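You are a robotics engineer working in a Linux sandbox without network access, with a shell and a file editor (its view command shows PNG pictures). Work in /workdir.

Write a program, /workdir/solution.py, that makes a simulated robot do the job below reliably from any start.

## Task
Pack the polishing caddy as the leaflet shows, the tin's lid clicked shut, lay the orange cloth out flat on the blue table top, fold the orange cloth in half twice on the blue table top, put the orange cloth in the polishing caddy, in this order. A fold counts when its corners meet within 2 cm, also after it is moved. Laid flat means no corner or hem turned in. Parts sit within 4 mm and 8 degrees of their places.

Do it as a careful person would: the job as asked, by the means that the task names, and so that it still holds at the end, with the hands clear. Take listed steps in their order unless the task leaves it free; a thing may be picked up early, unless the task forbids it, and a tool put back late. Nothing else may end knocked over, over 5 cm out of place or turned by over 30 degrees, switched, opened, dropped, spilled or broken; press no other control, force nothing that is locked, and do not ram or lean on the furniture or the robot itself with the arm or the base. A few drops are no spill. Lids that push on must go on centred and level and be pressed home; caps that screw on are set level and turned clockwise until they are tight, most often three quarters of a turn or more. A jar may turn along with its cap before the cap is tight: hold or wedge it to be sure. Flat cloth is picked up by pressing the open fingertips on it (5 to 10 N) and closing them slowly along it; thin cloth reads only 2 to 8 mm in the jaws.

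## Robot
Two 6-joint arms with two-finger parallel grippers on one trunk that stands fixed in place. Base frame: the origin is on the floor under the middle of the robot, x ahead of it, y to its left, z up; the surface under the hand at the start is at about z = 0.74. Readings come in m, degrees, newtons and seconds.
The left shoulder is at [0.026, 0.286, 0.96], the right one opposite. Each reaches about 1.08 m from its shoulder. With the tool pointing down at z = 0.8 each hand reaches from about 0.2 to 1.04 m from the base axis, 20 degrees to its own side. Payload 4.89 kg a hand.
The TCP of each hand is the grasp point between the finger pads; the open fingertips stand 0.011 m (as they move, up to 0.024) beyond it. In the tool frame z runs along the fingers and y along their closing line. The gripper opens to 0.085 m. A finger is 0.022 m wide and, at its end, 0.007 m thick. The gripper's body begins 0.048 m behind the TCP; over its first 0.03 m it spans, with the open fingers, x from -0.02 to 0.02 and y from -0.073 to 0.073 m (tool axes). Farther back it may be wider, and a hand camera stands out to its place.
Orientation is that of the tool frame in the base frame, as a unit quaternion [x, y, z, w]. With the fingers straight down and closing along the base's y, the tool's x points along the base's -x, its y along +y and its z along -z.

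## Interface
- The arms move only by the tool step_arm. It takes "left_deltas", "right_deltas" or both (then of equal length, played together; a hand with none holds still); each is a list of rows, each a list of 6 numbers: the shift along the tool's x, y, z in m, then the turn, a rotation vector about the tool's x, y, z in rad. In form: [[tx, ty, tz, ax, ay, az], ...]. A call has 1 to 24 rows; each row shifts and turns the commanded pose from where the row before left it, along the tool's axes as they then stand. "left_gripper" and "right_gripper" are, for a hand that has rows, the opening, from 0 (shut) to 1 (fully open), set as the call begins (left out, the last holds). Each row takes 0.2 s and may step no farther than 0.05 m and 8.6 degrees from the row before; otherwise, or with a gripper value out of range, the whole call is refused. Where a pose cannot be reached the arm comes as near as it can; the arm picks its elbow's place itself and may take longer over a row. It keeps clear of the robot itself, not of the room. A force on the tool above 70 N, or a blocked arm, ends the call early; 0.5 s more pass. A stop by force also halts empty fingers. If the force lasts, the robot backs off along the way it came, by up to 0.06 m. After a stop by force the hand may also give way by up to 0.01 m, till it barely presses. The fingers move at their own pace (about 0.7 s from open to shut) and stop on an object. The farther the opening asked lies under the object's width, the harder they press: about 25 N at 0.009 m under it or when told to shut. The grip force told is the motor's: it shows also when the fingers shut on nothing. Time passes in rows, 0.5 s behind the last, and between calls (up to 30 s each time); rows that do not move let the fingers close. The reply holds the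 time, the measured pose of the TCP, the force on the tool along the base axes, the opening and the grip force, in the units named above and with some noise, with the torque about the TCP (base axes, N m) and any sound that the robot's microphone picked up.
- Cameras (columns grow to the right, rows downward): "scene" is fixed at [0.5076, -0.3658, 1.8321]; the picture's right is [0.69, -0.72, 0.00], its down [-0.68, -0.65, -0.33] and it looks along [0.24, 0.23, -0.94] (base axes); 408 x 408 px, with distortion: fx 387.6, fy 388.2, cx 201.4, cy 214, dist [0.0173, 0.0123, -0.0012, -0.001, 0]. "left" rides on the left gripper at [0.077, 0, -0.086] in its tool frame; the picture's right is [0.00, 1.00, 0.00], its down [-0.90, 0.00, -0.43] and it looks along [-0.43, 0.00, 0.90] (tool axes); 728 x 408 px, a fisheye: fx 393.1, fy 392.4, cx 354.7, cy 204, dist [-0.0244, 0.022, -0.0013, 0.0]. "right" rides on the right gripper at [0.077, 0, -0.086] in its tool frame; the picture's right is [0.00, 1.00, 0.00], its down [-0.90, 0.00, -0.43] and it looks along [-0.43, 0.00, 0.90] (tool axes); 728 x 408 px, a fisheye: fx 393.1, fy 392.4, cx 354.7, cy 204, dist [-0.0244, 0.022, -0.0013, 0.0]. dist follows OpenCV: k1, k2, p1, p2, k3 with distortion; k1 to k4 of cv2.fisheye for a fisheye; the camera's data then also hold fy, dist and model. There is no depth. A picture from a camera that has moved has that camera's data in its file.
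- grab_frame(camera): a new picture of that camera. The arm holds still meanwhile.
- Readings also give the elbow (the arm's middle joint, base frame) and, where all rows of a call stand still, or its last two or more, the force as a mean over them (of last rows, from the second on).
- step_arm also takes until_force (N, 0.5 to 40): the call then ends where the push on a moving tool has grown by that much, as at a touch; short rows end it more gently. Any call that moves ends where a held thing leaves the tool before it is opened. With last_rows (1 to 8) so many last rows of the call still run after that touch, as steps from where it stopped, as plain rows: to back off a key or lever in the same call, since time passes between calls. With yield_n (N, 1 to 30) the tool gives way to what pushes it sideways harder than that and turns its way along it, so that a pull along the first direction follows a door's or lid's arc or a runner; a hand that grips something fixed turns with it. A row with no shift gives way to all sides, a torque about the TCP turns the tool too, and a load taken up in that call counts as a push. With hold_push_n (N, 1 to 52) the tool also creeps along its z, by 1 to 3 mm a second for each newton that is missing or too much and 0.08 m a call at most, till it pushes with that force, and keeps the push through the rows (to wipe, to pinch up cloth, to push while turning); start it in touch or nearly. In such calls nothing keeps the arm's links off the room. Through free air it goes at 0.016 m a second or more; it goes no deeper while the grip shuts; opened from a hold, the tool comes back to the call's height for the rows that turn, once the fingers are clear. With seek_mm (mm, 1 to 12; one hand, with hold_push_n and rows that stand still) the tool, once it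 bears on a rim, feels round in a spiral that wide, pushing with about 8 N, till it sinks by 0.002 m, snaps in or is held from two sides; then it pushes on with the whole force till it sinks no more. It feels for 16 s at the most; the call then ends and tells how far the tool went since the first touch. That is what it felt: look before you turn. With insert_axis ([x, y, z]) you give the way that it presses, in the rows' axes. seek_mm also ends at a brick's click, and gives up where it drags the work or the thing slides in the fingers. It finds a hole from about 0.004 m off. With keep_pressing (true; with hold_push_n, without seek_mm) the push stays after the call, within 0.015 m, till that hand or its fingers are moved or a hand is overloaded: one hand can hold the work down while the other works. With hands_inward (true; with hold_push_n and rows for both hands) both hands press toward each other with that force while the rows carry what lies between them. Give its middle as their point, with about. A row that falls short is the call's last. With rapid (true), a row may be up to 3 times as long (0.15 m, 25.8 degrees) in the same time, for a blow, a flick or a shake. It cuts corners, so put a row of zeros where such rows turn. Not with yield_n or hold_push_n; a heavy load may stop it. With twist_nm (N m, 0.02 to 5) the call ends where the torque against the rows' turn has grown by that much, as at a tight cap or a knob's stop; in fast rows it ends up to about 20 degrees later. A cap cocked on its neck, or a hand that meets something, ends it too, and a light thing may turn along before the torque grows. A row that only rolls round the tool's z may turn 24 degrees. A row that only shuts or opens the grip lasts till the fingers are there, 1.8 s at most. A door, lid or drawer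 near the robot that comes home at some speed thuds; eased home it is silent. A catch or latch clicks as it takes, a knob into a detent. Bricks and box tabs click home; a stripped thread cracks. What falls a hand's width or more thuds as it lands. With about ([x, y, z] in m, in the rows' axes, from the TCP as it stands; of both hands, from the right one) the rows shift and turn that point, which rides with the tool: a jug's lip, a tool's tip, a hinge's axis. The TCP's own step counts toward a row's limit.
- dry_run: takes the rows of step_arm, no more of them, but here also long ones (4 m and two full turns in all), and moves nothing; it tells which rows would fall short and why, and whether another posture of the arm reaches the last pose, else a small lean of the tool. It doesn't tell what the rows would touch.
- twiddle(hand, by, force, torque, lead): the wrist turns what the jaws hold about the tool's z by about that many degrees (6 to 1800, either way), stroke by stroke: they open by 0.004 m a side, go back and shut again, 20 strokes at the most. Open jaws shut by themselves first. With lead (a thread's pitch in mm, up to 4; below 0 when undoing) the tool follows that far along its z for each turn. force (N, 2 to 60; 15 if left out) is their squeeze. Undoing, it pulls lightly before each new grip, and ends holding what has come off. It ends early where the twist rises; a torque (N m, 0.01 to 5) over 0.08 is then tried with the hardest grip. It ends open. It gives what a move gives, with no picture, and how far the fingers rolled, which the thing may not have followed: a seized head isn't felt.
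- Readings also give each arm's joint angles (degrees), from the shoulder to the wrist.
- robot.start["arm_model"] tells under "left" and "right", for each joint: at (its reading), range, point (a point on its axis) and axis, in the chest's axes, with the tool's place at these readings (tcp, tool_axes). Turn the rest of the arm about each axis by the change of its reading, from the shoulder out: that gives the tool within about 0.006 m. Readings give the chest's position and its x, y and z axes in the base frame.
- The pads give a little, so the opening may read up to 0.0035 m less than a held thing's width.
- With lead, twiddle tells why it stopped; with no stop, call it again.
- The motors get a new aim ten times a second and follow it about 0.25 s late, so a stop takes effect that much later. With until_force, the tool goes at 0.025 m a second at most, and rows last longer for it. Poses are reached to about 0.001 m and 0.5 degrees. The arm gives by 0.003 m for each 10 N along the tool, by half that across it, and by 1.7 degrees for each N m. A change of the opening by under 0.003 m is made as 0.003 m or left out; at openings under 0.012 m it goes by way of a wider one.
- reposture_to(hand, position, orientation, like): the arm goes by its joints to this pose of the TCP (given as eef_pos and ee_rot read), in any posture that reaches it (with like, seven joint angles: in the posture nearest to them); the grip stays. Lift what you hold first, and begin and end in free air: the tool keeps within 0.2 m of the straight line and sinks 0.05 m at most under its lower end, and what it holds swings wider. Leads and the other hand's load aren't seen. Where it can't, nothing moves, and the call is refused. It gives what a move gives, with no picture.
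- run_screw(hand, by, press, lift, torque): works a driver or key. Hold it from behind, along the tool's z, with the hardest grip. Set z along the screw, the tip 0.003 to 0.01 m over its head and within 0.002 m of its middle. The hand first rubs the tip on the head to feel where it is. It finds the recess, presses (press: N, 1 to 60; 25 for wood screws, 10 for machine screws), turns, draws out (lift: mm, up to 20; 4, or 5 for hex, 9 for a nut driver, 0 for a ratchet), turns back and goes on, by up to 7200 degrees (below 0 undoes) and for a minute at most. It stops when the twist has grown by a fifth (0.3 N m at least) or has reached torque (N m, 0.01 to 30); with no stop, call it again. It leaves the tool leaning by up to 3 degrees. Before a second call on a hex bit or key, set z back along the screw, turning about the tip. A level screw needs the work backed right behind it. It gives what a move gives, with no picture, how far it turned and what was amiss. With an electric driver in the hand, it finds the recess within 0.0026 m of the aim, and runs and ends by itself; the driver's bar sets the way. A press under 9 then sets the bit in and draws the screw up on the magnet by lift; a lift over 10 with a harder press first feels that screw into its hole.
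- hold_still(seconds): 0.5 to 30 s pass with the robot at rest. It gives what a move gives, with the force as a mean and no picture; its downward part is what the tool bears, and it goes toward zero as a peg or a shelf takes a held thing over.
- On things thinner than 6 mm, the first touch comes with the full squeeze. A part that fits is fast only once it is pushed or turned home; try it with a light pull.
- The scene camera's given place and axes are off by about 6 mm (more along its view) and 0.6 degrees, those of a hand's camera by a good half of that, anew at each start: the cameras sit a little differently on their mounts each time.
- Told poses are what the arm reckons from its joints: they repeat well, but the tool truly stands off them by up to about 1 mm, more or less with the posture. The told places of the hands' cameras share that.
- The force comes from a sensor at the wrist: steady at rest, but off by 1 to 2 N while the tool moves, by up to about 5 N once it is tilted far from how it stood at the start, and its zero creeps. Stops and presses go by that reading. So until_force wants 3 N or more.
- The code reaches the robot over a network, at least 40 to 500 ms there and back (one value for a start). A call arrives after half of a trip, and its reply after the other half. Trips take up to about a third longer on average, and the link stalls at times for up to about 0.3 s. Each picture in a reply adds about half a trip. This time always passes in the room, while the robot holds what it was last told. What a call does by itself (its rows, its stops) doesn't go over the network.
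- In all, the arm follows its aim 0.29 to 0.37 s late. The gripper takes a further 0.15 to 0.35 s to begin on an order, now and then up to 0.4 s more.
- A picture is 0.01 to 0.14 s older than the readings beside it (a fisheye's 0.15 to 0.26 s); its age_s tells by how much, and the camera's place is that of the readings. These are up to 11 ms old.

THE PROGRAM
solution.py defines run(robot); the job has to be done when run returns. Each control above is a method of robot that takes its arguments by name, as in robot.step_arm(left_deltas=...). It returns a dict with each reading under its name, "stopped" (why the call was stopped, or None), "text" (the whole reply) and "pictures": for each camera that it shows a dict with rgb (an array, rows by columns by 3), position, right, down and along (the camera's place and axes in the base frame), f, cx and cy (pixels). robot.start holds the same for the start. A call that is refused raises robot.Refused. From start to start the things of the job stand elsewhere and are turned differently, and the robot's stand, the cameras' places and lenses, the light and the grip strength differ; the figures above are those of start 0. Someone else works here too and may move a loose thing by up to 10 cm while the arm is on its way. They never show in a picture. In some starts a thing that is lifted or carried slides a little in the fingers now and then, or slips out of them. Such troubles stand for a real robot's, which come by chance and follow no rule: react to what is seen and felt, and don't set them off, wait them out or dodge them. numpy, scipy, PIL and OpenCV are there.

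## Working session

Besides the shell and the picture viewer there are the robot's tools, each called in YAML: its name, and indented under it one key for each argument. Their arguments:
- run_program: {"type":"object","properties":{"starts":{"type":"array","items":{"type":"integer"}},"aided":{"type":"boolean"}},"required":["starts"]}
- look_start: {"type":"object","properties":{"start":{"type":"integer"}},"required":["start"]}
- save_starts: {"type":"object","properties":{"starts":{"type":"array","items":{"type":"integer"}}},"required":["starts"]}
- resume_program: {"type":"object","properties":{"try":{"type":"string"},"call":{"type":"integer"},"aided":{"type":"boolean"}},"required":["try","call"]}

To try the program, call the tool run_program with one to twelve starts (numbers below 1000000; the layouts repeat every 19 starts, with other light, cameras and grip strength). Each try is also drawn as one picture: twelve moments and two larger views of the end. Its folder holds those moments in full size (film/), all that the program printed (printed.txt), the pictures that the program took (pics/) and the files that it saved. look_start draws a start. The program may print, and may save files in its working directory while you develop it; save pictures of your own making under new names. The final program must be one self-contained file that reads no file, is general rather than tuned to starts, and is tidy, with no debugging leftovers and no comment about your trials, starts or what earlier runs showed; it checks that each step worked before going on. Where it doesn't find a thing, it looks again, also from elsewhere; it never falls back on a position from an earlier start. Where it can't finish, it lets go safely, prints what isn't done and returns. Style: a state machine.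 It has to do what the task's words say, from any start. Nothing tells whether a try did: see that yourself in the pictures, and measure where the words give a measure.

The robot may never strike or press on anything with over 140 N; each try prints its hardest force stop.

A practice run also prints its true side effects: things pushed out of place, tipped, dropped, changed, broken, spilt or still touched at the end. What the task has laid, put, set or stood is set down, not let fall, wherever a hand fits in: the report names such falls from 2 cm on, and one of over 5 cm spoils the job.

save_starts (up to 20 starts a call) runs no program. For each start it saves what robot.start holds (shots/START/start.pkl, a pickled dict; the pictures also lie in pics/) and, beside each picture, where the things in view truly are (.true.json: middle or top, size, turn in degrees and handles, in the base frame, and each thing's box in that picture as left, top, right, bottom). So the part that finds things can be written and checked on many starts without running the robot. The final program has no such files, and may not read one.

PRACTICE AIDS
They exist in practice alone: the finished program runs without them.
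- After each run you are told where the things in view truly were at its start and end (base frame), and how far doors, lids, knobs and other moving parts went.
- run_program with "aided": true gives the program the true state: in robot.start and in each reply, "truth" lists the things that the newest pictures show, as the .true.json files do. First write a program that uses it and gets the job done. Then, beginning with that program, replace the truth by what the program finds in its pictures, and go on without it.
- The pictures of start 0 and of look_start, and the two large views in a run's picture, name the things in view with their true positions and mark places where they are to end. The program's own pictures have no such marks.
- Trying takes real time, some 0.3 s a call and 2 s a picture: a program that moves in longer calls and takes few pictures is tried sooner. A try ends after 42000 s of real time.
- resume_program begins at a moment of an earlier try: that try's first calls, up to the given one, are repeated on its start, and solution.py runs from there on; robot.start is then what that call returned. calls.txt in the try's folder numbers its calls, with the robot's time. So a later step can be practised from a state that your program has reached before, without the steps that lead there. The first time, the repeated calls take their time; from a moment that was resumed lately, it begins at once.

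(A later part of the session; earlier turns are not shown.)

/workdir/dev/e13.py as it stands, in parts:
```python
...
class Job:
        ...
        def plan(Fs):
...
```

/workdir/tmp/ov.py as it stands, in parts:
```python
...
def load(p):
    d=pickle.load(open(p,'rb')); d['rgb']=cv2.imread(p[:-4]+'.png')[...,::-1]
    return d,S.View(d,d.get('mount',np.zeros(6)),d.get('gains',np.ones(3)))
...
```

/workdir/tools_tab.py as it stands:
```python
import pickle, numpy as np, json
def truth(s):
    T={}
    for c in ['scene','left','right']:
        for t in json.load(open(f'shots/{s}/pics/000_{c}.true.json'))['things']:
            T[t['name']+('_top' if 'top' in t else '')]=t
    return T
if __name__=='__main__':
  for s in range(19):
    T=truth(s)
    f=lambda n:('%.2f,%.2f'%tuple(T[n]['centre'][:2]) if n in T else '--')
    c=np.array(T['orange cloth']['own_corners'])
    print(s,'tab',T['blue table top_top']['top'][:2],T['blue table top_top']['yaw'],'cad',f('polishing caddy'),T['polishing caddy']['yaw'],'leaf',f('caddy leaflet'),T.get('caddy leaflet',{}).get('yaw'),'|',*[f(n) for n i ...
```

```bash
cd /workdir && ls dev; grep -n "def \|aside\|push" dev/e13.py | head -40; sed -n '/^def run/,$p' dev/e13.py | head -50; python3 - <<'EOF'
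import json,glob,numpy as np
for s in range(19):
    T={}
    for f in glob.glob(f'shots/{s}/**/*.true.json',recursive=True):
        d=json.load(open(f)); d=d if isinstance(d,list) else d.get('things',d)
        for x in d: T[x['name']+('_top' if 'top' in x else '')]=x
    if not T: print(s,'none'); continue
    e=[v['top'][0]-.4 for k,v in T.items() if k.startswith('blue')]
    print(s,'edge',np.round(e,2),'caddy',T['polishing caddy']['centre'][:2],T['polishing caddy']['yaw'],'cloth',T['orange cloth']['centre'][:2],[np.round(v['centre'][:2],2).tolist() for k,v in T.items() if 'bottle' in k or 'tin' in k])
EOF
```

```text
cam.py
cl4.py
cl5.py
d1.py
d2.py
data.py
e1.py
e10.py
e11.py
e12.py
e13.py
e14.py
e15.py
e16.py
e2.py
e3.py
e4.py
e5.py
e6.py
e7.py
e8.py
e9.py
fake.py
fake2.py
hook.py
lib0.py
lib1.py
lib2.py
off.py
p1.py
sim.py
4:    def __init__(s,robot,V):
7:    def cl(s,tag,cam=None):
12:    def clear(s):
20:    def pinch(s,sites,opening,force,roll=0.0):
25:        A.stay(hands,4,hold_push_n=force)
31:    def release(s,back,away):
35:    def spread(s):
46:    def fold1(s,C):
57:    def press(s,pose,opening,force):
61:        A.stay(['left'],2,hold_push_n=max(1,force+zero))
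63:    def pull(s,O):
65:        push=s.press(pose_at(at(p,TABLE+0.003),-a,back=tip_reach(FULL)),FULL,V['f1'])
67:        A.go({'left':goal},{'left':goal},step=0.012,hold_push_n=push); A.nudge(['left'],Z*0.06,step=0.02)
71:    def clamp(s,poses,opening,drop):
81:    def fold2(s,N,F):
85:        def paths(F):
102:    def swing(s,C,O):
105:        push=s.press(pose_at(at(p,TABLE+0.005),yaw,back=tip_reach(opening)),opening,V['f2']); P=A.aim['left']; s.cl('pressed')
108:        A.go(*[{'left':w} for w in W],{'left':W[-1]},angle=8.5,hold_push_n=push); A.nudge(['left'],Z*0.06,step=0.02)
111:    def carry(s,C,O):
115:        def hold(q,a,bend,t): return {'right':pose_of(q,turn(a)@spin(ax*bend)@axes(slanted(p,b,t,b+F)),a+b+F,TIP)}
116:        def plan(Fs):
145:def ends(O):
147:def variant(k):
151:def run(robot):
160:def _go(self,*w,**o):
def run(robot):
    spy=Spy(robot); k=KEYS.get(round(float(robot.start['pictures']['scene']['position'].sum()),4),0); V=variant(k); log(k,V)
    try:
        J=Job(spy,V); J.clear(); C,O=J.spread()
        if norm(C[1]-C[2])<0.27 or norm(C[0]-C[2])<0.39: return
        C,O=J.fold1(C); C,O=J.fold2(*J.pull(O))
        if max(norm(a-c) for a in C for c in C)>0.08: return
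        J.carry(*J.swing(C,O))
    except Exception: log(traceback.format_exc()[-900:])
def _go(self,*w,**o):
    if not self.move(*w,**o):
        log('STOP')
        if 'left the tool' not in self.last['stopped']: raise Trouble('stop')
        self.move(w[-1],**o)
Arms.go=_go
0 edge [0.51] caddy [0.774, -0.425] 73.0 cloth [0.732, -0.069] [[0.72, 0.2], [0.59, 0.16], [0.86, 0.3], [0.69, 0.09], [0.94, 0.09]]
1 edge [0.46] caddy [0.699, -0.376] 5.0 cloth [0.615, -0.025] [[0.53, 0.29], [0.54, 0.15], [0.72, 0.39], [0.89, 0.33], [0.71, 0.24]]
2 edge [0.31] caddy [0.623, -0.321] 49.0 cloth [0.532, 0.081] [[0.49, 0.24], [0.78, 0.24], [0.77, 0.18], [0.61, 0.45], [0.38, 0.31]]
3 edge [0.36] caddy [0.593, -0.405] -18.0 cloth [0.582, -0.019] [[0.59, 0.24], [0.66, 0.15], [0.72, 0.16], [0.58, 0.36], [0.75, 0.34]]
4 edge [0.31] caddy [0.63, -0.284] 142.0 cloth [0.488, 0.151] [[0.53, 0.32], [0.57, 0.54], [0.74, 0.13], [0.5, 0.42], [0.74, 0.36]]
5 edge [0.36] caddy [0.564, -0.453] 170.0 cloth [0.522, -0.012] [[0.75, 0.34], [0.59, 0.21], [0.58, 0.38], [0.61, 0.32], [0.42, 0.16]]
6 edge [0.31] caddy [0.648, -0.296] 157.0 cloth [0.532, 0.081] [[0.66, 0.49], [0.44, 0.24], [0.42, 0.47], [0.45, 0.31], [0.59, 0.38]]
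7 edge [0.51] caddy [0.816, -0.272] 93.0 cloth [0.732, 0.031] [[0.69, 0.35], [0.65, 0.23], [0.58, 0.27], [0.82, 0.34], [1.02, 0.19]]
8 edge [0.51] caddy [0.796, -0.262] 1.0 cloth [0.732, 0.031] [[0.66, 0.2], [0.77, 0.22], [0.55, 0.16], [0.55, 0.28], [0.6, 0.42]]
9 edge [0.36] caddy [0.6, -0.446] -173.0 cloth [0.609, 0.028] [[0.56, 0.21], [0.87, 0.26], [0.7, 0.2], [0.75, 0.26], [0.57, 0.41]]
10 edge [0.46] caddy [0.772, -0.531] 123.0 cloth [0.682, -0.069] [[0.73, 0.11], [0.92, 0.06], [0.8, 0.31], [0.85, 0.13], [0.58, 0.25]]
11 edge [0.51] caddy [0.805, -0.268] 99.0 cloth [0.732, 0.131] [[0.94, 0.28], [0.79, 0.34], [0.78, 0.42], [0.59, 0.3], [0.95, 0.42]]
12 edge [0.41] caddy [0.69, -0.299] -76.0 cloth [0.632, 0.081] [[0.72, 0.41], [0.7, 0.3], [0.62, 0.32], [0.58, 0.41], [0.53, 0.32]]
13 edge [0.46] caddy [0.763, -0.334] -9.0 cloth [0.683, 0.058] [[0.59, 0.24], [0.52, 0.32], [0.58, 0.32], [0.83, 0.38], [0.77, 0.25]]
14 edge [0.46] caddy [0.635, -0.522] -17.0 cloth [0.637, -0.061] [[0.93, 0.15], [0.83, 0.16], [0.81, 0.3], [0.5, 0.13], [0.62, 0.15]]
15 edge [0.41] caddy [0.714, -0.299] -33.0 cloth [0.682, 0.105] [[0.68, 0.37], [0.56, 0.32], [0.59, 0.26], [0.6, 0.38], [0.75, 0.49]]
16 edge [0.46] caddy [0.789, -0.351] 21.0 cloth [0.658, 0.021] [[0.74, 0.29], [0.84, 0.26], [0.96, 0.22], [0.62, 0.37], [0.6, 0.23]]
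17 edge [0.41] caddy [0.699, -0.494] 166.0 cloth [0.671, -0.03] [[0.48, 0.13], [0.67, 0.17], [0.61, 0.21], [0.53, 0.36], [0.89, 0.22]]
18 edge [0.41] caddy [0.67, -0.4] -25.0 cloth [0.632, -0.019] [[0.7, 0.39], [0.71, 0.21], [0.93, 0.17], [0.86, 0.14], [0.64, 0.3]]
```

```bash
cd /workdir && sed -n 1,20p dev/e13.py; sed -n 145,150p dev/e13.py; cat dev/sim.py; cat dev/fake2.py | head -80; stat -c '%y %n' runs/021_start16/* runs/031_start16/log.txt runs/030_start69/log.txt runs/020_start16/log.txt| cut -c1-100 | tail -12; tail -3 runs/021_start16/calls.txt runs/031_start16/calls.txt
```

```text
SIDE = 0.316
class Job:
    def __init__(s,robot,V):
        s.robot=robot; s.arms=Arms(robot); s.V=V; s.edge=robot.T['blue table top_top']['top'][0]-0.40
        s.lane=max(0.13,0.56-s.edge); s.y1=0.04
    def cl(s,tag,cam=None):
        if cam: s.robot.tag=tag; s.robot.grab_frame(camera=cam)
        c=s.robot.T['orange cloth']; C=np.array(c['own_corners'])
        log(tag,'own',c['own_corners'],'open',c['lies_open'],'top',c['top_z'],'out',[p[:2] for p in c['corners']],'gap',int(1000*max(norm(a-b) for a in C for b in C)))
        return C,np.array(c['corners'])
    def clear(s):
        A=s.arms; P=sorted([np.array(s.robot.T[n]['centre']) for n in PARTS if n in s.robot.T],key=lambda p:-p[1]); W=[]; lim=s.lane+0.40
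        for p in P:
            if p[0]>s.edge+0.46 or p[1]>lim or A.reach['left'].spare(pose_at(at(p-Y*0.05,0.88)))<0.005: continue
            a=pose_at(at(p-Y*0.05,TABLE+0.006),90,back=TIP); b=shifted(a,Y*(lim+0.02-p[1])); b[0]=min(b[0],0.85)
            W+=[shifted(a,Z*0.11),a,b,shifted(b,Z*0.11)]
        for i in range(0,len(W),4): A.move(*[{'left':w} for w in W[i:i+4]],grip=0.018,step=0.035)
        A.move({'left':pose_at([s.edge+0.2,s.lane-0.1,1.02]),'right':pose_at([s.edge+0.15,-0.25,1.0])},grip=FULL)
    def pinch(s,sites,opening,force,roll=0.0):
def ends(O):
    O=O[np.argsort(O[:,0])]*[1,1,0]; return O[:2][np.argsort(O[:2,1])],O[2:][np.argsort(O[2:,1])]
def variant(k):
    return dict(dr=(-0.005,-0.003)[k//3%2],dl=(-0.005,-0.008)[k%2],lay=((45,38),(55,33),(57,45 if k>2 else 38))[k%3],zc=(0.002,0.008)[k//2%2],mid=(0,12)[k//6],out=(0.042,0.02)[k//3%2],omega=(-160,-145)[k%2],zc3=(0.0,0.006)[k//2%2],drag=(0.035,0.05)[k//6],
        f1=4,at=0.15,over=0.020,bearing=84,tilt0=55,tilt1=50,H=0.11,depth=0.022,ex=-0.003,ey=0.003,zend=0.014,drop=0.031,
        rho=0.052,two=0.0,f2=4,rows=18,over3=0.030,tilt3=55,depth3=0.014)
"""Kinematic world with perception stubbed by the truth: catches Python errors and planning dead ends."""
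import sys,pickle,os,time; sys.path.insert(0,'/workdir'); os.chdir('/workdir')
from tools_tab import truth
for _f in 'motion pack vision finders scene packing folding job'.split(): exec(compile(open(f'/workdir/src/{_f}.py').read(),f'/workdir/src/{_f}.py','exec'))
class World:
    class Refused(Exception): pass
    def __init__(s,n):
        s.n=n; os.chdir('/workdir'); s.start=pickle.load(open(f'shots/{n}/start.pkl','rb')); T=s.T=truth(n); os.chdir('/workdir/tmp')
        s.st=dict(s.start); s.t=0; s.held={}; s.reach={h:Reach(s.start,h) for h in HANDS}; s.yaw={h:0 for h in HANDS}; s.least=(1,); s.pics=0
        s.parts={k:Fit(np.array(T[k]['centre'])-Z*PARTS[k].height/2,np.eye(3),1,99) for k in PARTS}
        for k,p in s.parts.items(): p.origin[2]=TABLE
        K=T['polishing caddy']; s.caddy=np.array([*K['centre'][:2],K['yaw']]); s.edge=T['blue table top_top']['top'][0]-0.4
        s.cloth=np.array(T['orange cloth']['corners']); s.cloth[:,2]=TABLE+0.003
    def pose(s,h):
        p=pose_of(s.st[h+'_eef_pos'],Rotation.from_quat(s.st[h+'_ee_rot']).as_matrix(),s.yaw[h]); s.yaw[h]=p[3]; return p
    def step_arm(s,**k):
        s.st=dict(s.st); n=0; s.st['stopped']=None; s.st['text']=''
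        import json; json.dumps(k)
        for h in HANDS:
            if h+'_deltas' not in k: continue
            p=np.array(s.st[h+'_eef_pos']); Q=Rotation.from_quat(s.st[h+'_ee_rot']); rows=k[h+'_deltas']; n=len(rows); assert 1<=n<=24
            if h+'_gripper' in k:
                w=k[h+'_gripper']*FULL
                if h in s.held and w>PARTS[s.held[h][0]].width: 
                    name=s.held.pop(h)[0]
                if h not in s.held:
                    for name,f in s.parts.items():
                        if name==s.job.name and s.state=='fetch' and norm(f.origin-p)<0.07 and w<PARTS[name].width<s.st[h+'_width']: s.held[h]=(name,Q.inv().apply(f.origin-p),Q.as_matrix().T@f.frame)
                s.st[h+'_width']=PARTS[s.held[h][0]].width if h in s.held else max(w,0.004*(s.state in('spread','fold_once','fold_again','take_packet')))
            for r in rows:
                assert norm(np.array(r[:3]))<=0.05 and np.degrees(norm(np.array(r[3:])))<=8.6,r
                p=p+Q.apply(r[:3]); Q=Q*Rotation.from_rotvec(r[3:]); s.st[h+'_eef_pos']=p; s.st[h+'_ee_rot']=Q.as_quat()
                s.least=min(s.least,(round(s.reach[h].spare(s.pose(h)),3),s.state,h))
                if h in s.held:
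                    name,o,f=s.held[h]; foot=p+Q.apply(o); floor=seat(s.caddy,name)[2] if norm(flat(foot-seat(s.caddy,name)))<0.003 else TABLE
                    if 'until_force' in k and foot[2]<floor: p[2]+=floor-foot[2]; foot[2]=floor; s.st['stopped']='force'
                    s.parts[name]=Fit(foot,Q.as_matrix()@f,1,99)
                    if s.st['stopped']: break
        if k.get('hold_push_n',0)>40: s.st['text']='heard: snap'
        s.t+=n*0.2+0.8; s.st['clock']=round(s.t,1)
        return s.st
    def grab_frame(s,camera): s.pics+=1; s.t+=0.5; return {'pictures':s.start['pictures'],'text':'','stopped':None}
    def hold_still(s,seconds): s.t+=0.8; s.st=dict(s.st,text='',stopped=None); return s.st
calibrate=lambda v:np.zeros(6)
balance=lambda v:np.ones(3)
fit_seat=lambda v,c,name:W.parts[name]._replace(share=float(norm(W.parts[name].origin-seat(c,name))<0.004))
def fit_held(view,name,pose,grip,loose): return W.parts[name]
find_edge=lambda v:W.edge
LEAF=pickle.load(open('/workdir/tmp/leaflets.pkl','rb'))
def find_leaflet(v,e):
    if W.n%19 in LEAF: return LEAF[W.n%19][-1]
    L=W.T.get('caddy leaflet')
    return np.vstack([as_posts(outline(rectangle(-.21,.21,-d,d,z),0.03)@turn(L['yaw']).T+flat(L['centre']),0.01) for d,z in((.09,.80),(.06,.89),(.03,1.0))]) if L else np.zeros((0,4))
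fit_caddy=find_caddy=lambda *a:Fit(at(W.caddy,TABLE),turn(W.caddy[2]),1,99)
refit=find_part=lambda v,name,*a:W.parts[name]
fit=lambda v,p,o,f,*a:Fit(o,f,1,99)
def find_cloth(v,m,*a):
    z=TABLE+0.003; h=CLOTH/2; box=lambda c,a,b,w=0:rectangle(-a,a,-b,b,0)@turn(w).T+at(c,z); st=W.state; J=W.job
    if st=='spread': W.cloth=box(m,h,h)
    if st=='pull_strip' or st=='fold_once' and J.shape==STRIP: W.cloth=box(m,h,h/2)
    if st=='fold_again': W.cloth=box(m,h/2,h/2)
    if st=='swing_packet': W.cloth=box(m,h/2,h/2,-150+135)
    if st=='check_all': W.cloth=box(on_caddy(W.caddy,[0,TRAY,0]),h/2,h/2,W.caddy[2])
    return Cloth(W.cloth,W.cloth,cv2.contourArea(W.cloth[:,:2].astype(np.float32)),True)
_m=Job.margin
def margin(J,*a):
    r=_m(J,*a); W.trace.append('%.0f'%(r*1000)) if W.state=='lay_packet' else 0; return r
Job.margin=margin
def play(n,setup=None):
    global W
    W=World(n); J=W.job=Job(W); state='survey'; W.trace=[]
    if setup: setup(W)
    for _ in range(60):
        W.state=state; t=time.process_time(); nxt=getattr(J,state)(); dt=time.process_time()-t
        W.trace.append(state[:6]+(J.plan.hand[0].upper()+'%d'%lean_of(J.plan.pick) if state=='fetch' and nxt!='inspect_cloth' else '')+('(%.1fs)'%dt if dt>1 else '')+('[%d,%d,%d]'%(J.clamp.roll,J.angle,J.plan_lay([J.clamp])[3]) if state=='lay_packet' else '')); state=nxt
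        if state is None: break
    print(n,'edge %.2f'%W.edge,'t',round(W.t),'pics',W.pics,W.least,J.undone(),' '.join(t for t in W.trace if not t.startswith(('check_','insert','press','survey')) or '(' in t))
if __name__=='__main__':
    for n in map(int,sys.argv[1:]):
        try: play(n)
        except Exception:
            import traceback; print(n,W.trace,traceback.format_exc()[-700:])
"""Kinematic stand-in with parts that follow the hand."""
import sys,pickle,json,os,copy,numpy as np
from scipy.spatial.transform import Rotation as R
sys.path.insert(0,'/workdir')
from tools_tab import truth
class Fake:
    class Refused(Exception): pass
    def __init__(s,n):
        os.chdir('/workdir'); s.start=pickle.load(open(f'shots/{n}/start.pkl','rb')); s.T=truth(n); s.start['truth']=copy.deepcopy(list(s.T.values())); os.makedirs('/workdir/tmp/f',exist_ok=True); os.chdir('/workdir/tmp/f')
        s.st=dict(s.start); s.t=0; s.held={}
    def step_arm(s,**k):
        s.st=dict(s.st); n=0; stop=None; slow=0
        for h in('left','right'):
            if h+'_deltas' not in k: continue
            p=np.array(s.st[h+'_eef_pos']); Q=R.from_quat(s.st[h+'_ee_rot']); rows=k[h+'_deltas']; n=len(rows); assert 1<=n<=24
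            if h+'_gripper' in k:
                w=k[h+'_gripper']*0.085; s.held.pop(h,None)
                for nm,t in s.T.items():
                    if ('tin' in nm or 'bottle' in nm) and np.linalg.norm(np.array(t['centre'])-p)<0.035 and w<t['size'][0]: s.held[h]=(nm,Q.inv().apply(np.array(t['centre'])-p)); w=t['size'][0]-0.001; break
                s.st[h+'_width']=w
            for r in rows:
                assert np.linalg.norm(r[:3])<=0.05 and np.degrees(np.linalg.norm(r[3:]))<=8.6,r
                p=p+Q.apply(r[:3]); Q=Q*R.from_rotvec(r[3:]); slow+=max(0.2,np.linalg.norm(r[:3])/0.025)
            if 'until_force' in k and h in s.held: p[2]+=0.008 if p[1]<-0.15 else 0.012; stop='touch'
            s.st[h+'_eef_pos']=p.round(4); s.st[h+'_ee_rot']=Q.as_quat()
            if h in s.held: s.T[s.held[h][0]]['centre']=(p+Q.apply(s.held[h][1])).round(4).tolist()
        s.t+=(slow if 'until_force' in k else n*0.2)+0.8; s.st['clock']=round(s.t,1); s.st['stopped']=stop; s.st['text']=''; s.st['truth']=copy.deepcopy(list(s.T.values()))
        return s.st
    def grab_frame(s,camera): s.t+=0.4; return {'pictures':s.start['pictures'],'truth':copy.deepcopy(list(s.T.values())),'text':'','stopped':None}
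    def hold_still(s,seconds): return s.st
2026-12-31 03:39:46.955234749 +0000 runs/021_start16/p12_shut3_r.pkl
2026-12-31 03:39:46.951234749 +0000 runs/021_start16/p12_shut3_r.png
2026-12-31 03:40:20.233979888 +0000 runs/021_start16/p13_plan_s.pkl
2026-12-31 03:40:20.231235965 +0000 runs/021_start16/p13_plan_s.png
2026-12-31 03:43:21.224099590 +0000 runs/021_start16/p14_end_r.pkl
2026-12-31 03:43:21.219242580 +0000 runs/021_start16/p14_end_r.png
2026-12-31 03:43:21.188290552 +0000 runs/021_start16/pics
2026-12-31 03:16:26.614218188 +0000 runs/021_start16/printed.txt
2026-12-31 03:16:26.018993723 +0000 runs/021_start16/solution.py
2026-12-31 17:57:07.855409286 +0000 runs/031_start16/log.txt
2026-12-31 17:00:35.419285296 +0000 runs/030_start69/log.txt
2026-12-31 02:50:02.007125651 +0000 runs/020_start16/log.txttail: option used in invalid context -- 3
```

```bash
cd /workdir && cat > an20.py <<'EOF'
"""what the lay does to the corners, with the state in the clamp"""
import sys,re,ast,glob,pickle,numpy as np
np.set_printoptions(suppress=True,precision=0,linewidth=250); n=np.linalg.norm
R=[]
for run in sys.argv[1:]:
  for f in sorted(glob.glob(f'runs/{run}_start*/')):
    out=[];ang=[]
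    for tag in('swing_packet','check_all'):
        P=sorted(glob.glob(f+f'p*_{tag}_*.pkl'),key=lambda s:int(re.search(r'/p(\d+)_',s)[1]))
        if not P: break
        c=pickle.load(open(P[-1],'rb'))['all']['orange cloth']; C=np.array(c['own_corners'])*1000; m=np.array(c['centre'])*1000
        d=(C.mean(0)-m)[:2]; a=-np.pi/4-np.arctan2(d[1],d[0]); Q=np.array([[np.cos(a),-np.sin(a)],[np.sin(a),np.cos(a)]])
        out.append(((C[:3]-C[3])[:,:2]@Q.T).ravel()); gap=max(n(p-q) for p in C for q in C); ang.append((np.degrees(np.arctan2(d[1],d[0])),n(d)))
    else:
        if gap>30: continue
        L=open(f+'log.txt').read().split('\n'); rec=[]; st=None
        for i,l in enumerate(L):
            if l.startswith('=='): st=l.split()[1]
            if 'plan_lay' in l and l.startswith('   .'): plan=[float(x) for x in l.split()[2:]]
            m=re.match(r'#\d+ t\S+ (\w+) (\d+) .* r (\[[^]]*\]) F(\[[^]]*\]) w(\S+)',l)
            if m and L[i+1].startswith('  c own'): rec.append((st,m[1],np.array(eval(m[3]))*1000,np.array(ast.literal_eval(L[i+1][8:L[i+1].index(' open')]),float),float(m[5])*1000))
        cl=[r for r in rec if r[:2]==('take_packet','clamp_overhang')][-1]
        b=np.radians(84); t=np.radians(55); z=np.array([np.cos(b)*np.sin(t),np.sin(b)*np.sin(t),-np.cos(t)]); x=np.array([np.sin(b),-np.cos(b),0])
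        rel=cl[3]-cl[2]-z*24.5
        print(f[5:8],f[14:-1].rjust(3),'roll %3d ang %4d'%tuple(plan[:2]),'dir %4d'%ang[0][0],'len %d %d'%(ang[0][1],ang[1][1]),'w',cl[4],'side',rel@x,'depth',-rel@z,'delta',out[1]-out[0],'turned %d'%((ang[1][0]-ang[0][0]-plan[1]+180)%360-180))
        R.append(np.r_[out[1]-out[0],plan[0],plan[1],ang[0][0],cl[4],(rel@x).mean(),(-rel@z).mean(),out[0]])
R=np.array(R); np.set_printoptions(precision=2); print('roll ang dir w side depth before(6)'); print(np.corrcoef(R.T)[:6,6:])
EOF
python3 an20.py 030 032 033 034 | sed 's/\. / /g; s/\.\]/]/g'
```

```text
030  69 roll -90 ang   28 dir -148 len 105 104 w 4.4 side [-1 -4 -8 -2] depth [24 31 21 17] delta [-14  -8 -11  -5  -3  -3] turned 3
030  71 roll -90 ang  -89 dir -150 len 105 98 w 4.3 side [ -9 -10 -11  -5] depth [20 34 23 20] delta [ 4  3  5  7 -0  2] turned -5
030  72 roll -90 ang   73 dir -149 len 105 99 w 4.0 side [ 3 -2 -3  6] depth [26 25 28 24] delta [-1 -2  1  1 -1 -1] turned 1
030  74 roll -90 ang  -87 dir -146 len 105 98 w 3.9 side [9 4 0 8] depth [31 25 26 25] delta [-2  2 -0  1 -3 -1] turned 0
030  77 roll -90 ang  -69 dir -147 len 106 100 w 4.3 side [ 1 -2 -6  1] depth [26 28 28 25] delta [3 8 5 8 0 6] turned -10
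030  78 roll -90 ang  -25 dir -147 len 106 98 w 3.9 side [ 7  8 -1  7] depth [25 32 29 25] delta [6 4 5 6 4 4] turned 4
030  79 roll -90 ang   89 dir -150 len 106 100 w 3.9 side [ 0 -2 -4  5] depth [25 27 28 26] delta [-2 -3 -0  0 -3 -2] turned 2
030  80 roll -90 ang -111 dir -148 len 106 98 w 4.8 side [-3 -7 -6  2] depth [34 35 30 26] delta [ 7  9  6 11  5  6] turned -2
030  81 roll -90 ang  -82 dir -150 len 105 98 w 3.9 side [ 2 -1 -1  7] depth [26 29 29 26] delta [ 1 -3  4  2  2  0] turned 0
032  82 roll -90 ang  -96 dir -147 len 105 99 w 4.3 side [-12 -15 -14  -7] depth [29 30 28 25] delta [9 7 9 7 4 4] turned -8
032  84 roll -90 ang  -70 dir -148 len 102 101 w 4.8 side [-14 -16 -14  -4] depth [30 31 33 29] delta [ 6 14  7 13  6  9] turned -9
032  85 roll -90 ang  -65 dir -148 len 105 99 w 4.4 side [ -8 -10 -11  -3] depth [24 25 25 21] delta [ 0 -1  2  2  0  1] turned 0
032  86 roll -90 ang -131 dir -146 len 103 104 w 4.8999999999999995 side [-10 -12 -12  -5] depth [33 31 32 28] delta [ -7   6  -8   6 -10   3] turned -6
032  87 roll  90 ang -153 dir -149 len 105 100 w 4.8 side [-10  -9 -10  -4] depth [28 27 29 23] delta [ 6 13  7 13  3  9] turned -4
032  88 roll -90 ang   31 dir -149 len 103 100 w 4.0 side [ -7 -10 -13  -6] depth [24 25 29 27] delta [5 3 7 6 6 5] turned -7
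032  89 roll -90 ang  -84 dir -146 len 105 100 w 5.3 side [-0 -2 -9 -0] depth [27 27 26 24] delta [ 2  8  2  8 -2  6] turned -11
032  90 roll -90 ang  -91 dir -148 len 103 98 w 4.8 side [-10 -15 -19 -11] depth [32 30 18 16] delta [ 8  5 10  8  7  5] turned -8
032  91 roll -90 ang -107 dir -147 len 105 101 w 4.4 side [ 3  5 -5  2] depth [27 33 28 24] delta [-4 10 -4  8 -6  7] turned -7
032  93 roll -90 ang  -87 dir -147 len 106 103 w 4.1000000000000005 side [-5 -3 -9 -2] depth [27 33 26 24] delta [-11  -5  -8  -3  -1  -1] turned 1
032  95 roll  90 ang -179 dir -149 len 105 100 w 3.9 side [-13 -15 -15  -6] depth [31 30 28 25] delta [ 6 10  6  9  3  7] turned -13
033 100 roll -90 ang  -83 dir -149 len 104 97 w 4.8 side [ -4 -10 -11  -4] depth [32 30 27 24] delta [1 2 2 5 1 2] turned 5
033 102 roll  90 ang -159 dir -149 len 105 100 w 4.8999999999999995 side [ -8 -11 -12  -6] depth [23 24 26 23] delta [11 10 11 11  7  7] turned -7
033 106 roll  90 ang -153 dir -149 len 105 99 w 5.3 side [-12 -14 -13  -7] depth [27 31 32 28] delta [ 8 16  9 14  4 11] turned -6
033 109 roll -90 ang  -90 dir -151 len 101 105 w 4.6 side [-24 -25 -13 -18] depth [17 15 29 13] delta [-3  6 -2  5  2  9] turned -8
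033 114 roll -90 ang   -3 dir -145 len 104 100 w 4.5 side [ -4 -12 -10  -4] depth [32 31 28 21] delta [8 7 8 8 5 5] turned -9
033 115 roll -90 ang  -66 dir -150 len 104 106 w 4.3 side [-15 -16  -6  -9] depth [20 30 30 17] delta [-4  4 -3  6 -2  6] turned -9
033  83 roll  90 ang -152 dir -147 len 106 98 w 4.8999999999999995 side [ -9  -7 -11  -1] depth [20 31 29 27] delta [4 2 3 4 0 2] turned 0
033  97 roll -90 ang  -25 dir -147 len 105 103 w 4.7 side [-7 -7 -8 -3] depth [29 27 28 21] delta [-0  6  2  7  3  6] turned -11
033  98 roll -90 ang  -91 dir -149 len 104 99 w 4.0 side [-10  -8  -4 -13] depth [32 31 31 19] delta [ 1 -0  2  2 -1  3] turned -1
033  99 roll -90 ang -111 dir -149 len 106 98 w 5.3 side [-5 -1 -1  3] depth [25 34 34 29] delta [4 3 5 6 0 3] turned 2
034 101 roll -90 ang  -96 dir -147 len 105 98 w 4.8 side [-4 -6 -8 -2] depth [28 30 28 21] delta [ 1  0  2  3 -0  1] turned 4
034 103 roll -90 ang  -73 dir -146 len 106 101 w 4.3 side [ 5 -0 -8 -3] depth [29 29 28 20] delta [0 8 3 8 1 6] turned -8
034 104 roll -90 ang  -66 dir -148 len 102 98 w 4.8 side [-5 -8 -9 -4] depth [31 29 27 21] delta [-1  1  2  3 -1 -0] turned 1
034 105 roll -90 ang -132 dir -148 len 106 107 w 4.0 side [-2 -4 -8  0] depth [24 26 27 22] delta [-5  9 -2 11  0  9] turned -2
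034 107 roll -90 ang   31 dir -148 len 105 105 w 4.0 side [ -4  -6 -12  -5] depth [29 29 29 26] delta [-11   2  -6   3  -1   5] turned -8
034 108 roll -90 ang  -82 dir -147 len 105 102 w 4.1000000000000005 side [ 2  4 -7 -3] depth [35 34 32 26] delta [ 3  7  4 10  2  6] turned -5
034 110 roll -90 ang -107 dir -146 len 103 102 w 4.3 side [ -4  -6 -14  -6] depth [30 29 29 26] delta [-6  5 -4  6  1  6] turned -11
034 112 roll -90 ang  -87 dir -148 len 105 98 w 4.4 side [-6 -9 -9 -1] depth [20 26 25 20] delta [ 2 -0  2  4 -0  1] turned -2
034 116 roll -90 ang  -26 dir -146 len 105 102 w 4.4 side [  1  -4 -11  -5] depth [33 31 27 21] delta [5 9 4 9 5 6] turned -9
034 117 roll -90 ang  -91 dir -149 len 105 103 w 4.8999999999999995 side [-7 -6 -8 -1] depth [25 28 29 23] delta [ 4 11  7 12  4  8] turned -6
034  94 roll -90 ang  -98 dir -147 len 105 104 w 4.8 side [ -5  -6 -11  -3] depth [29 31 27 23] delta [-10   7  -9   5 -10   4] turned -9
034  96 roll -90 ang  -67 dir -148 len 104 103 w 4.8 side [ -9  -9 -10  -3] depth [31 31 27 23] delta [-2  8 -3  5 -4  3] turned -12
roll ang dir w side depth before(6)
[[ 0.39 -0.28 -0.05  0.24 -0.16  0.13 -0.05 -0.15 -0.1  -0.29 -0.07 -0.08]
 [ 0.37 -0.5   0.17  0.42 -0.31  0.26  0.06 -0.17 -0.1  -0.14  0.02 -0.09]
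 [ 0.35 -0.21 -0.11  0.18 -0.14  0.1  -0.04 -0.09 -0.14 -0.28 -0.08 -0.1 ]
 [ 0.37 -0.49  0.08  0.41 -0.26  0.27 -0.01 -0.16 -0.11 -0.17 -0.01 -0.12]
 [ 0.28 -0.06 -0.11  0.04 -0.26 -0.05  0.05 -0.03 -0.09 -0.23 -0.04 -0.08]
 [ 0.34 -0.45  0    0.29 -0.41  0.1  -0.01 -0.14 -0.11 -0.04  0.25  0.12]]
```

```bash
cd /workdir && python3 tmp/ov.py check_all 034/112 034/117 034/94 033/99 034/107 034/108 034/110 033/109 034/101 034/116 034/103 032/90
```

```text
(no output)
```

View /workdir/tmp/m.png

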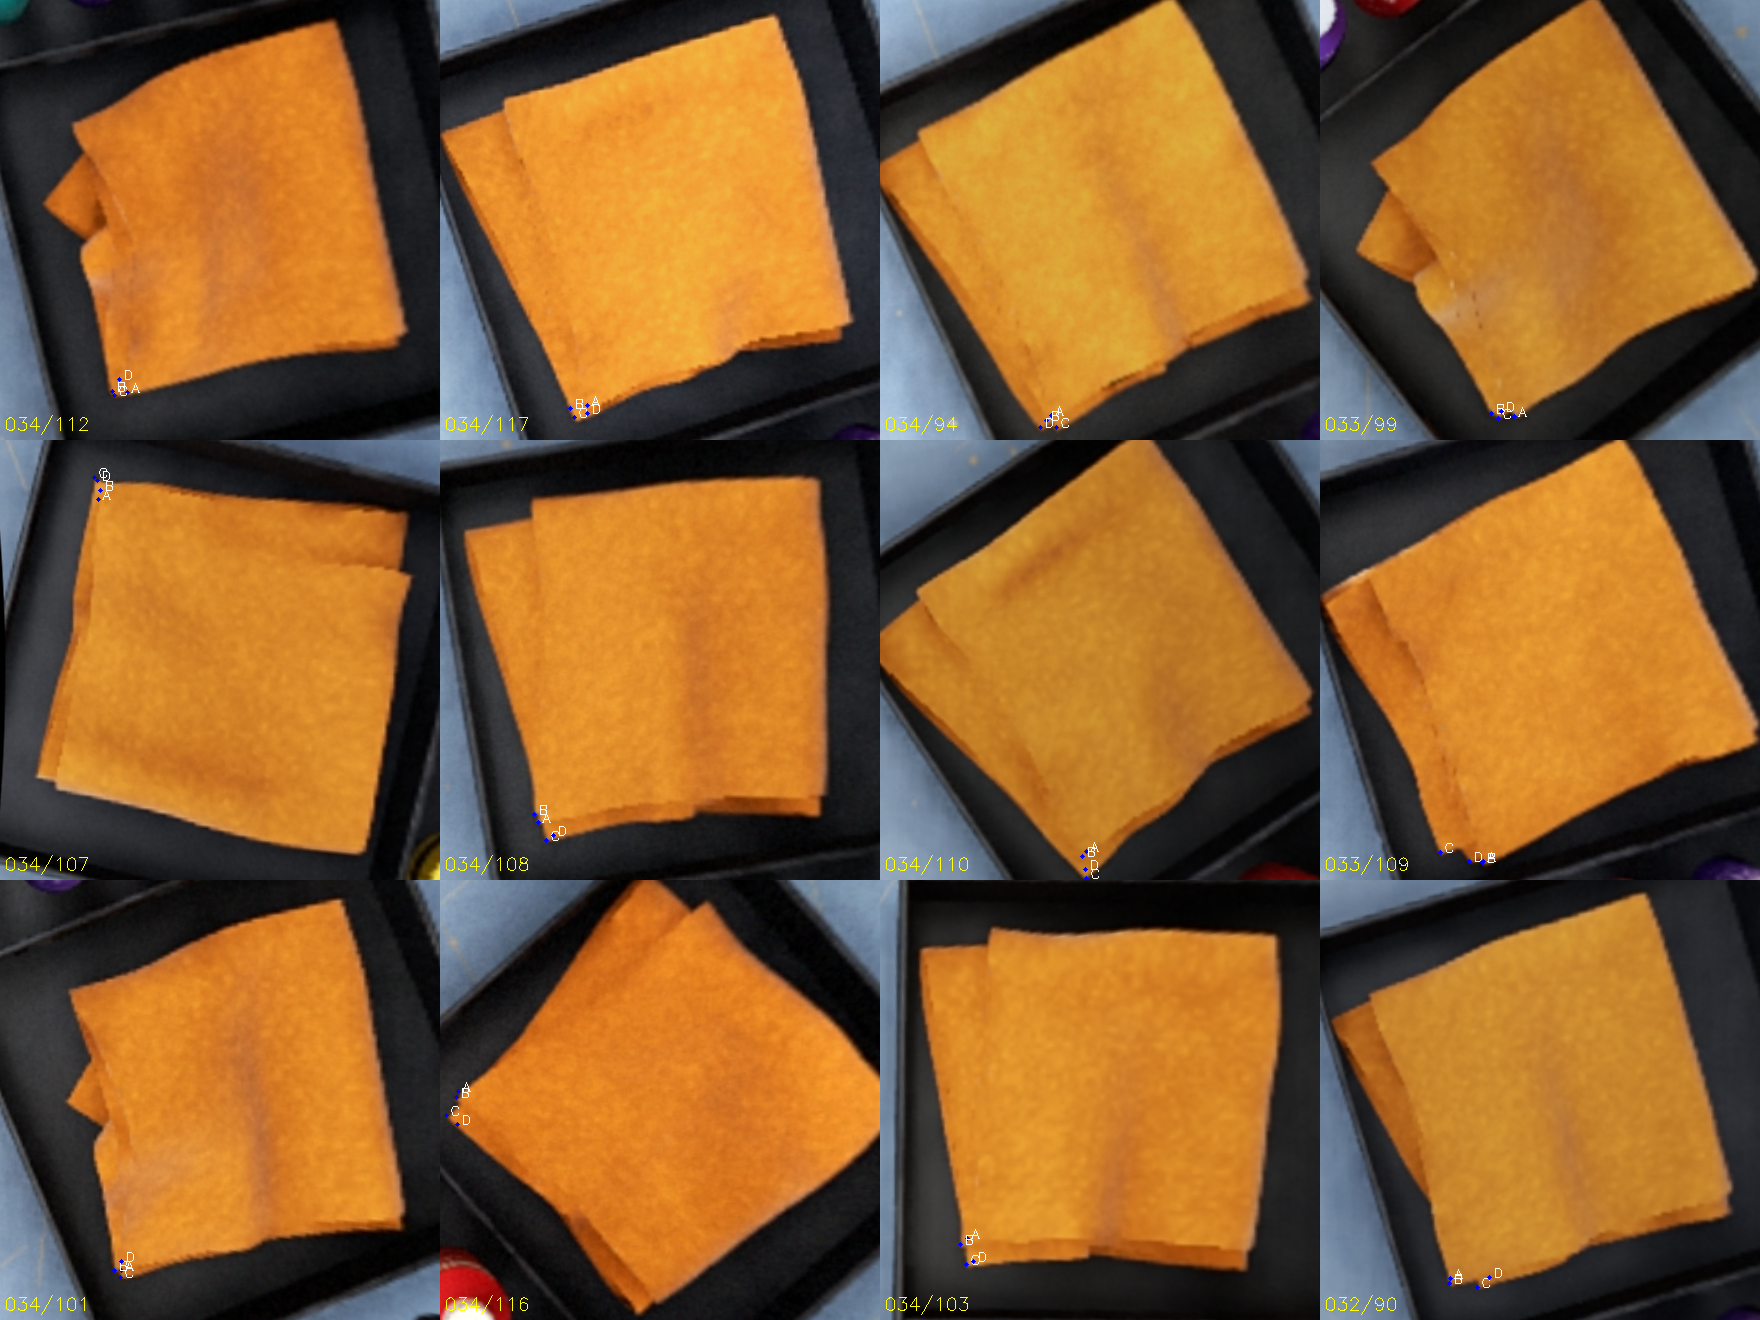

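```bash
cd /workdir
for f in runs/03[234]_start*/log.txt; do echo $f $(grep -A40 '== fold_again' $f | grep -m1 CLOTH | grep -o 'top [0-9.]*') $(grep -A30 '== swing' $f | grep -m1 CLOTH | grep -o 'top [0-9.]*') $(grep -A30 '== check_all' $f | grep -m1 CLOTH | grep -o 'top [0-9.]*'); done | sed 's/runs.//; s/.log.txt//' | column -c 200; python3 - <<'EOF'
import cv2,numpy as np,glob
ims=[]
for s in ('034_start108','034_start112','034_start101','032_start90'):
    for p in glob.glob(f'runs/{s}/p*carry_packet_l.png')[:1]:
        ims.append(cv2.resize(cv2.imread(p)[0:300,164:564],(800,600),interpolation=cv2.INTER_CUBIC))
cv2.imwrite('tmp/m.png',np.vstack([np.hstack(ims[:2]),np.hstack(ims[2:])]))
EOF
```

```text
bash: column: command not found
```

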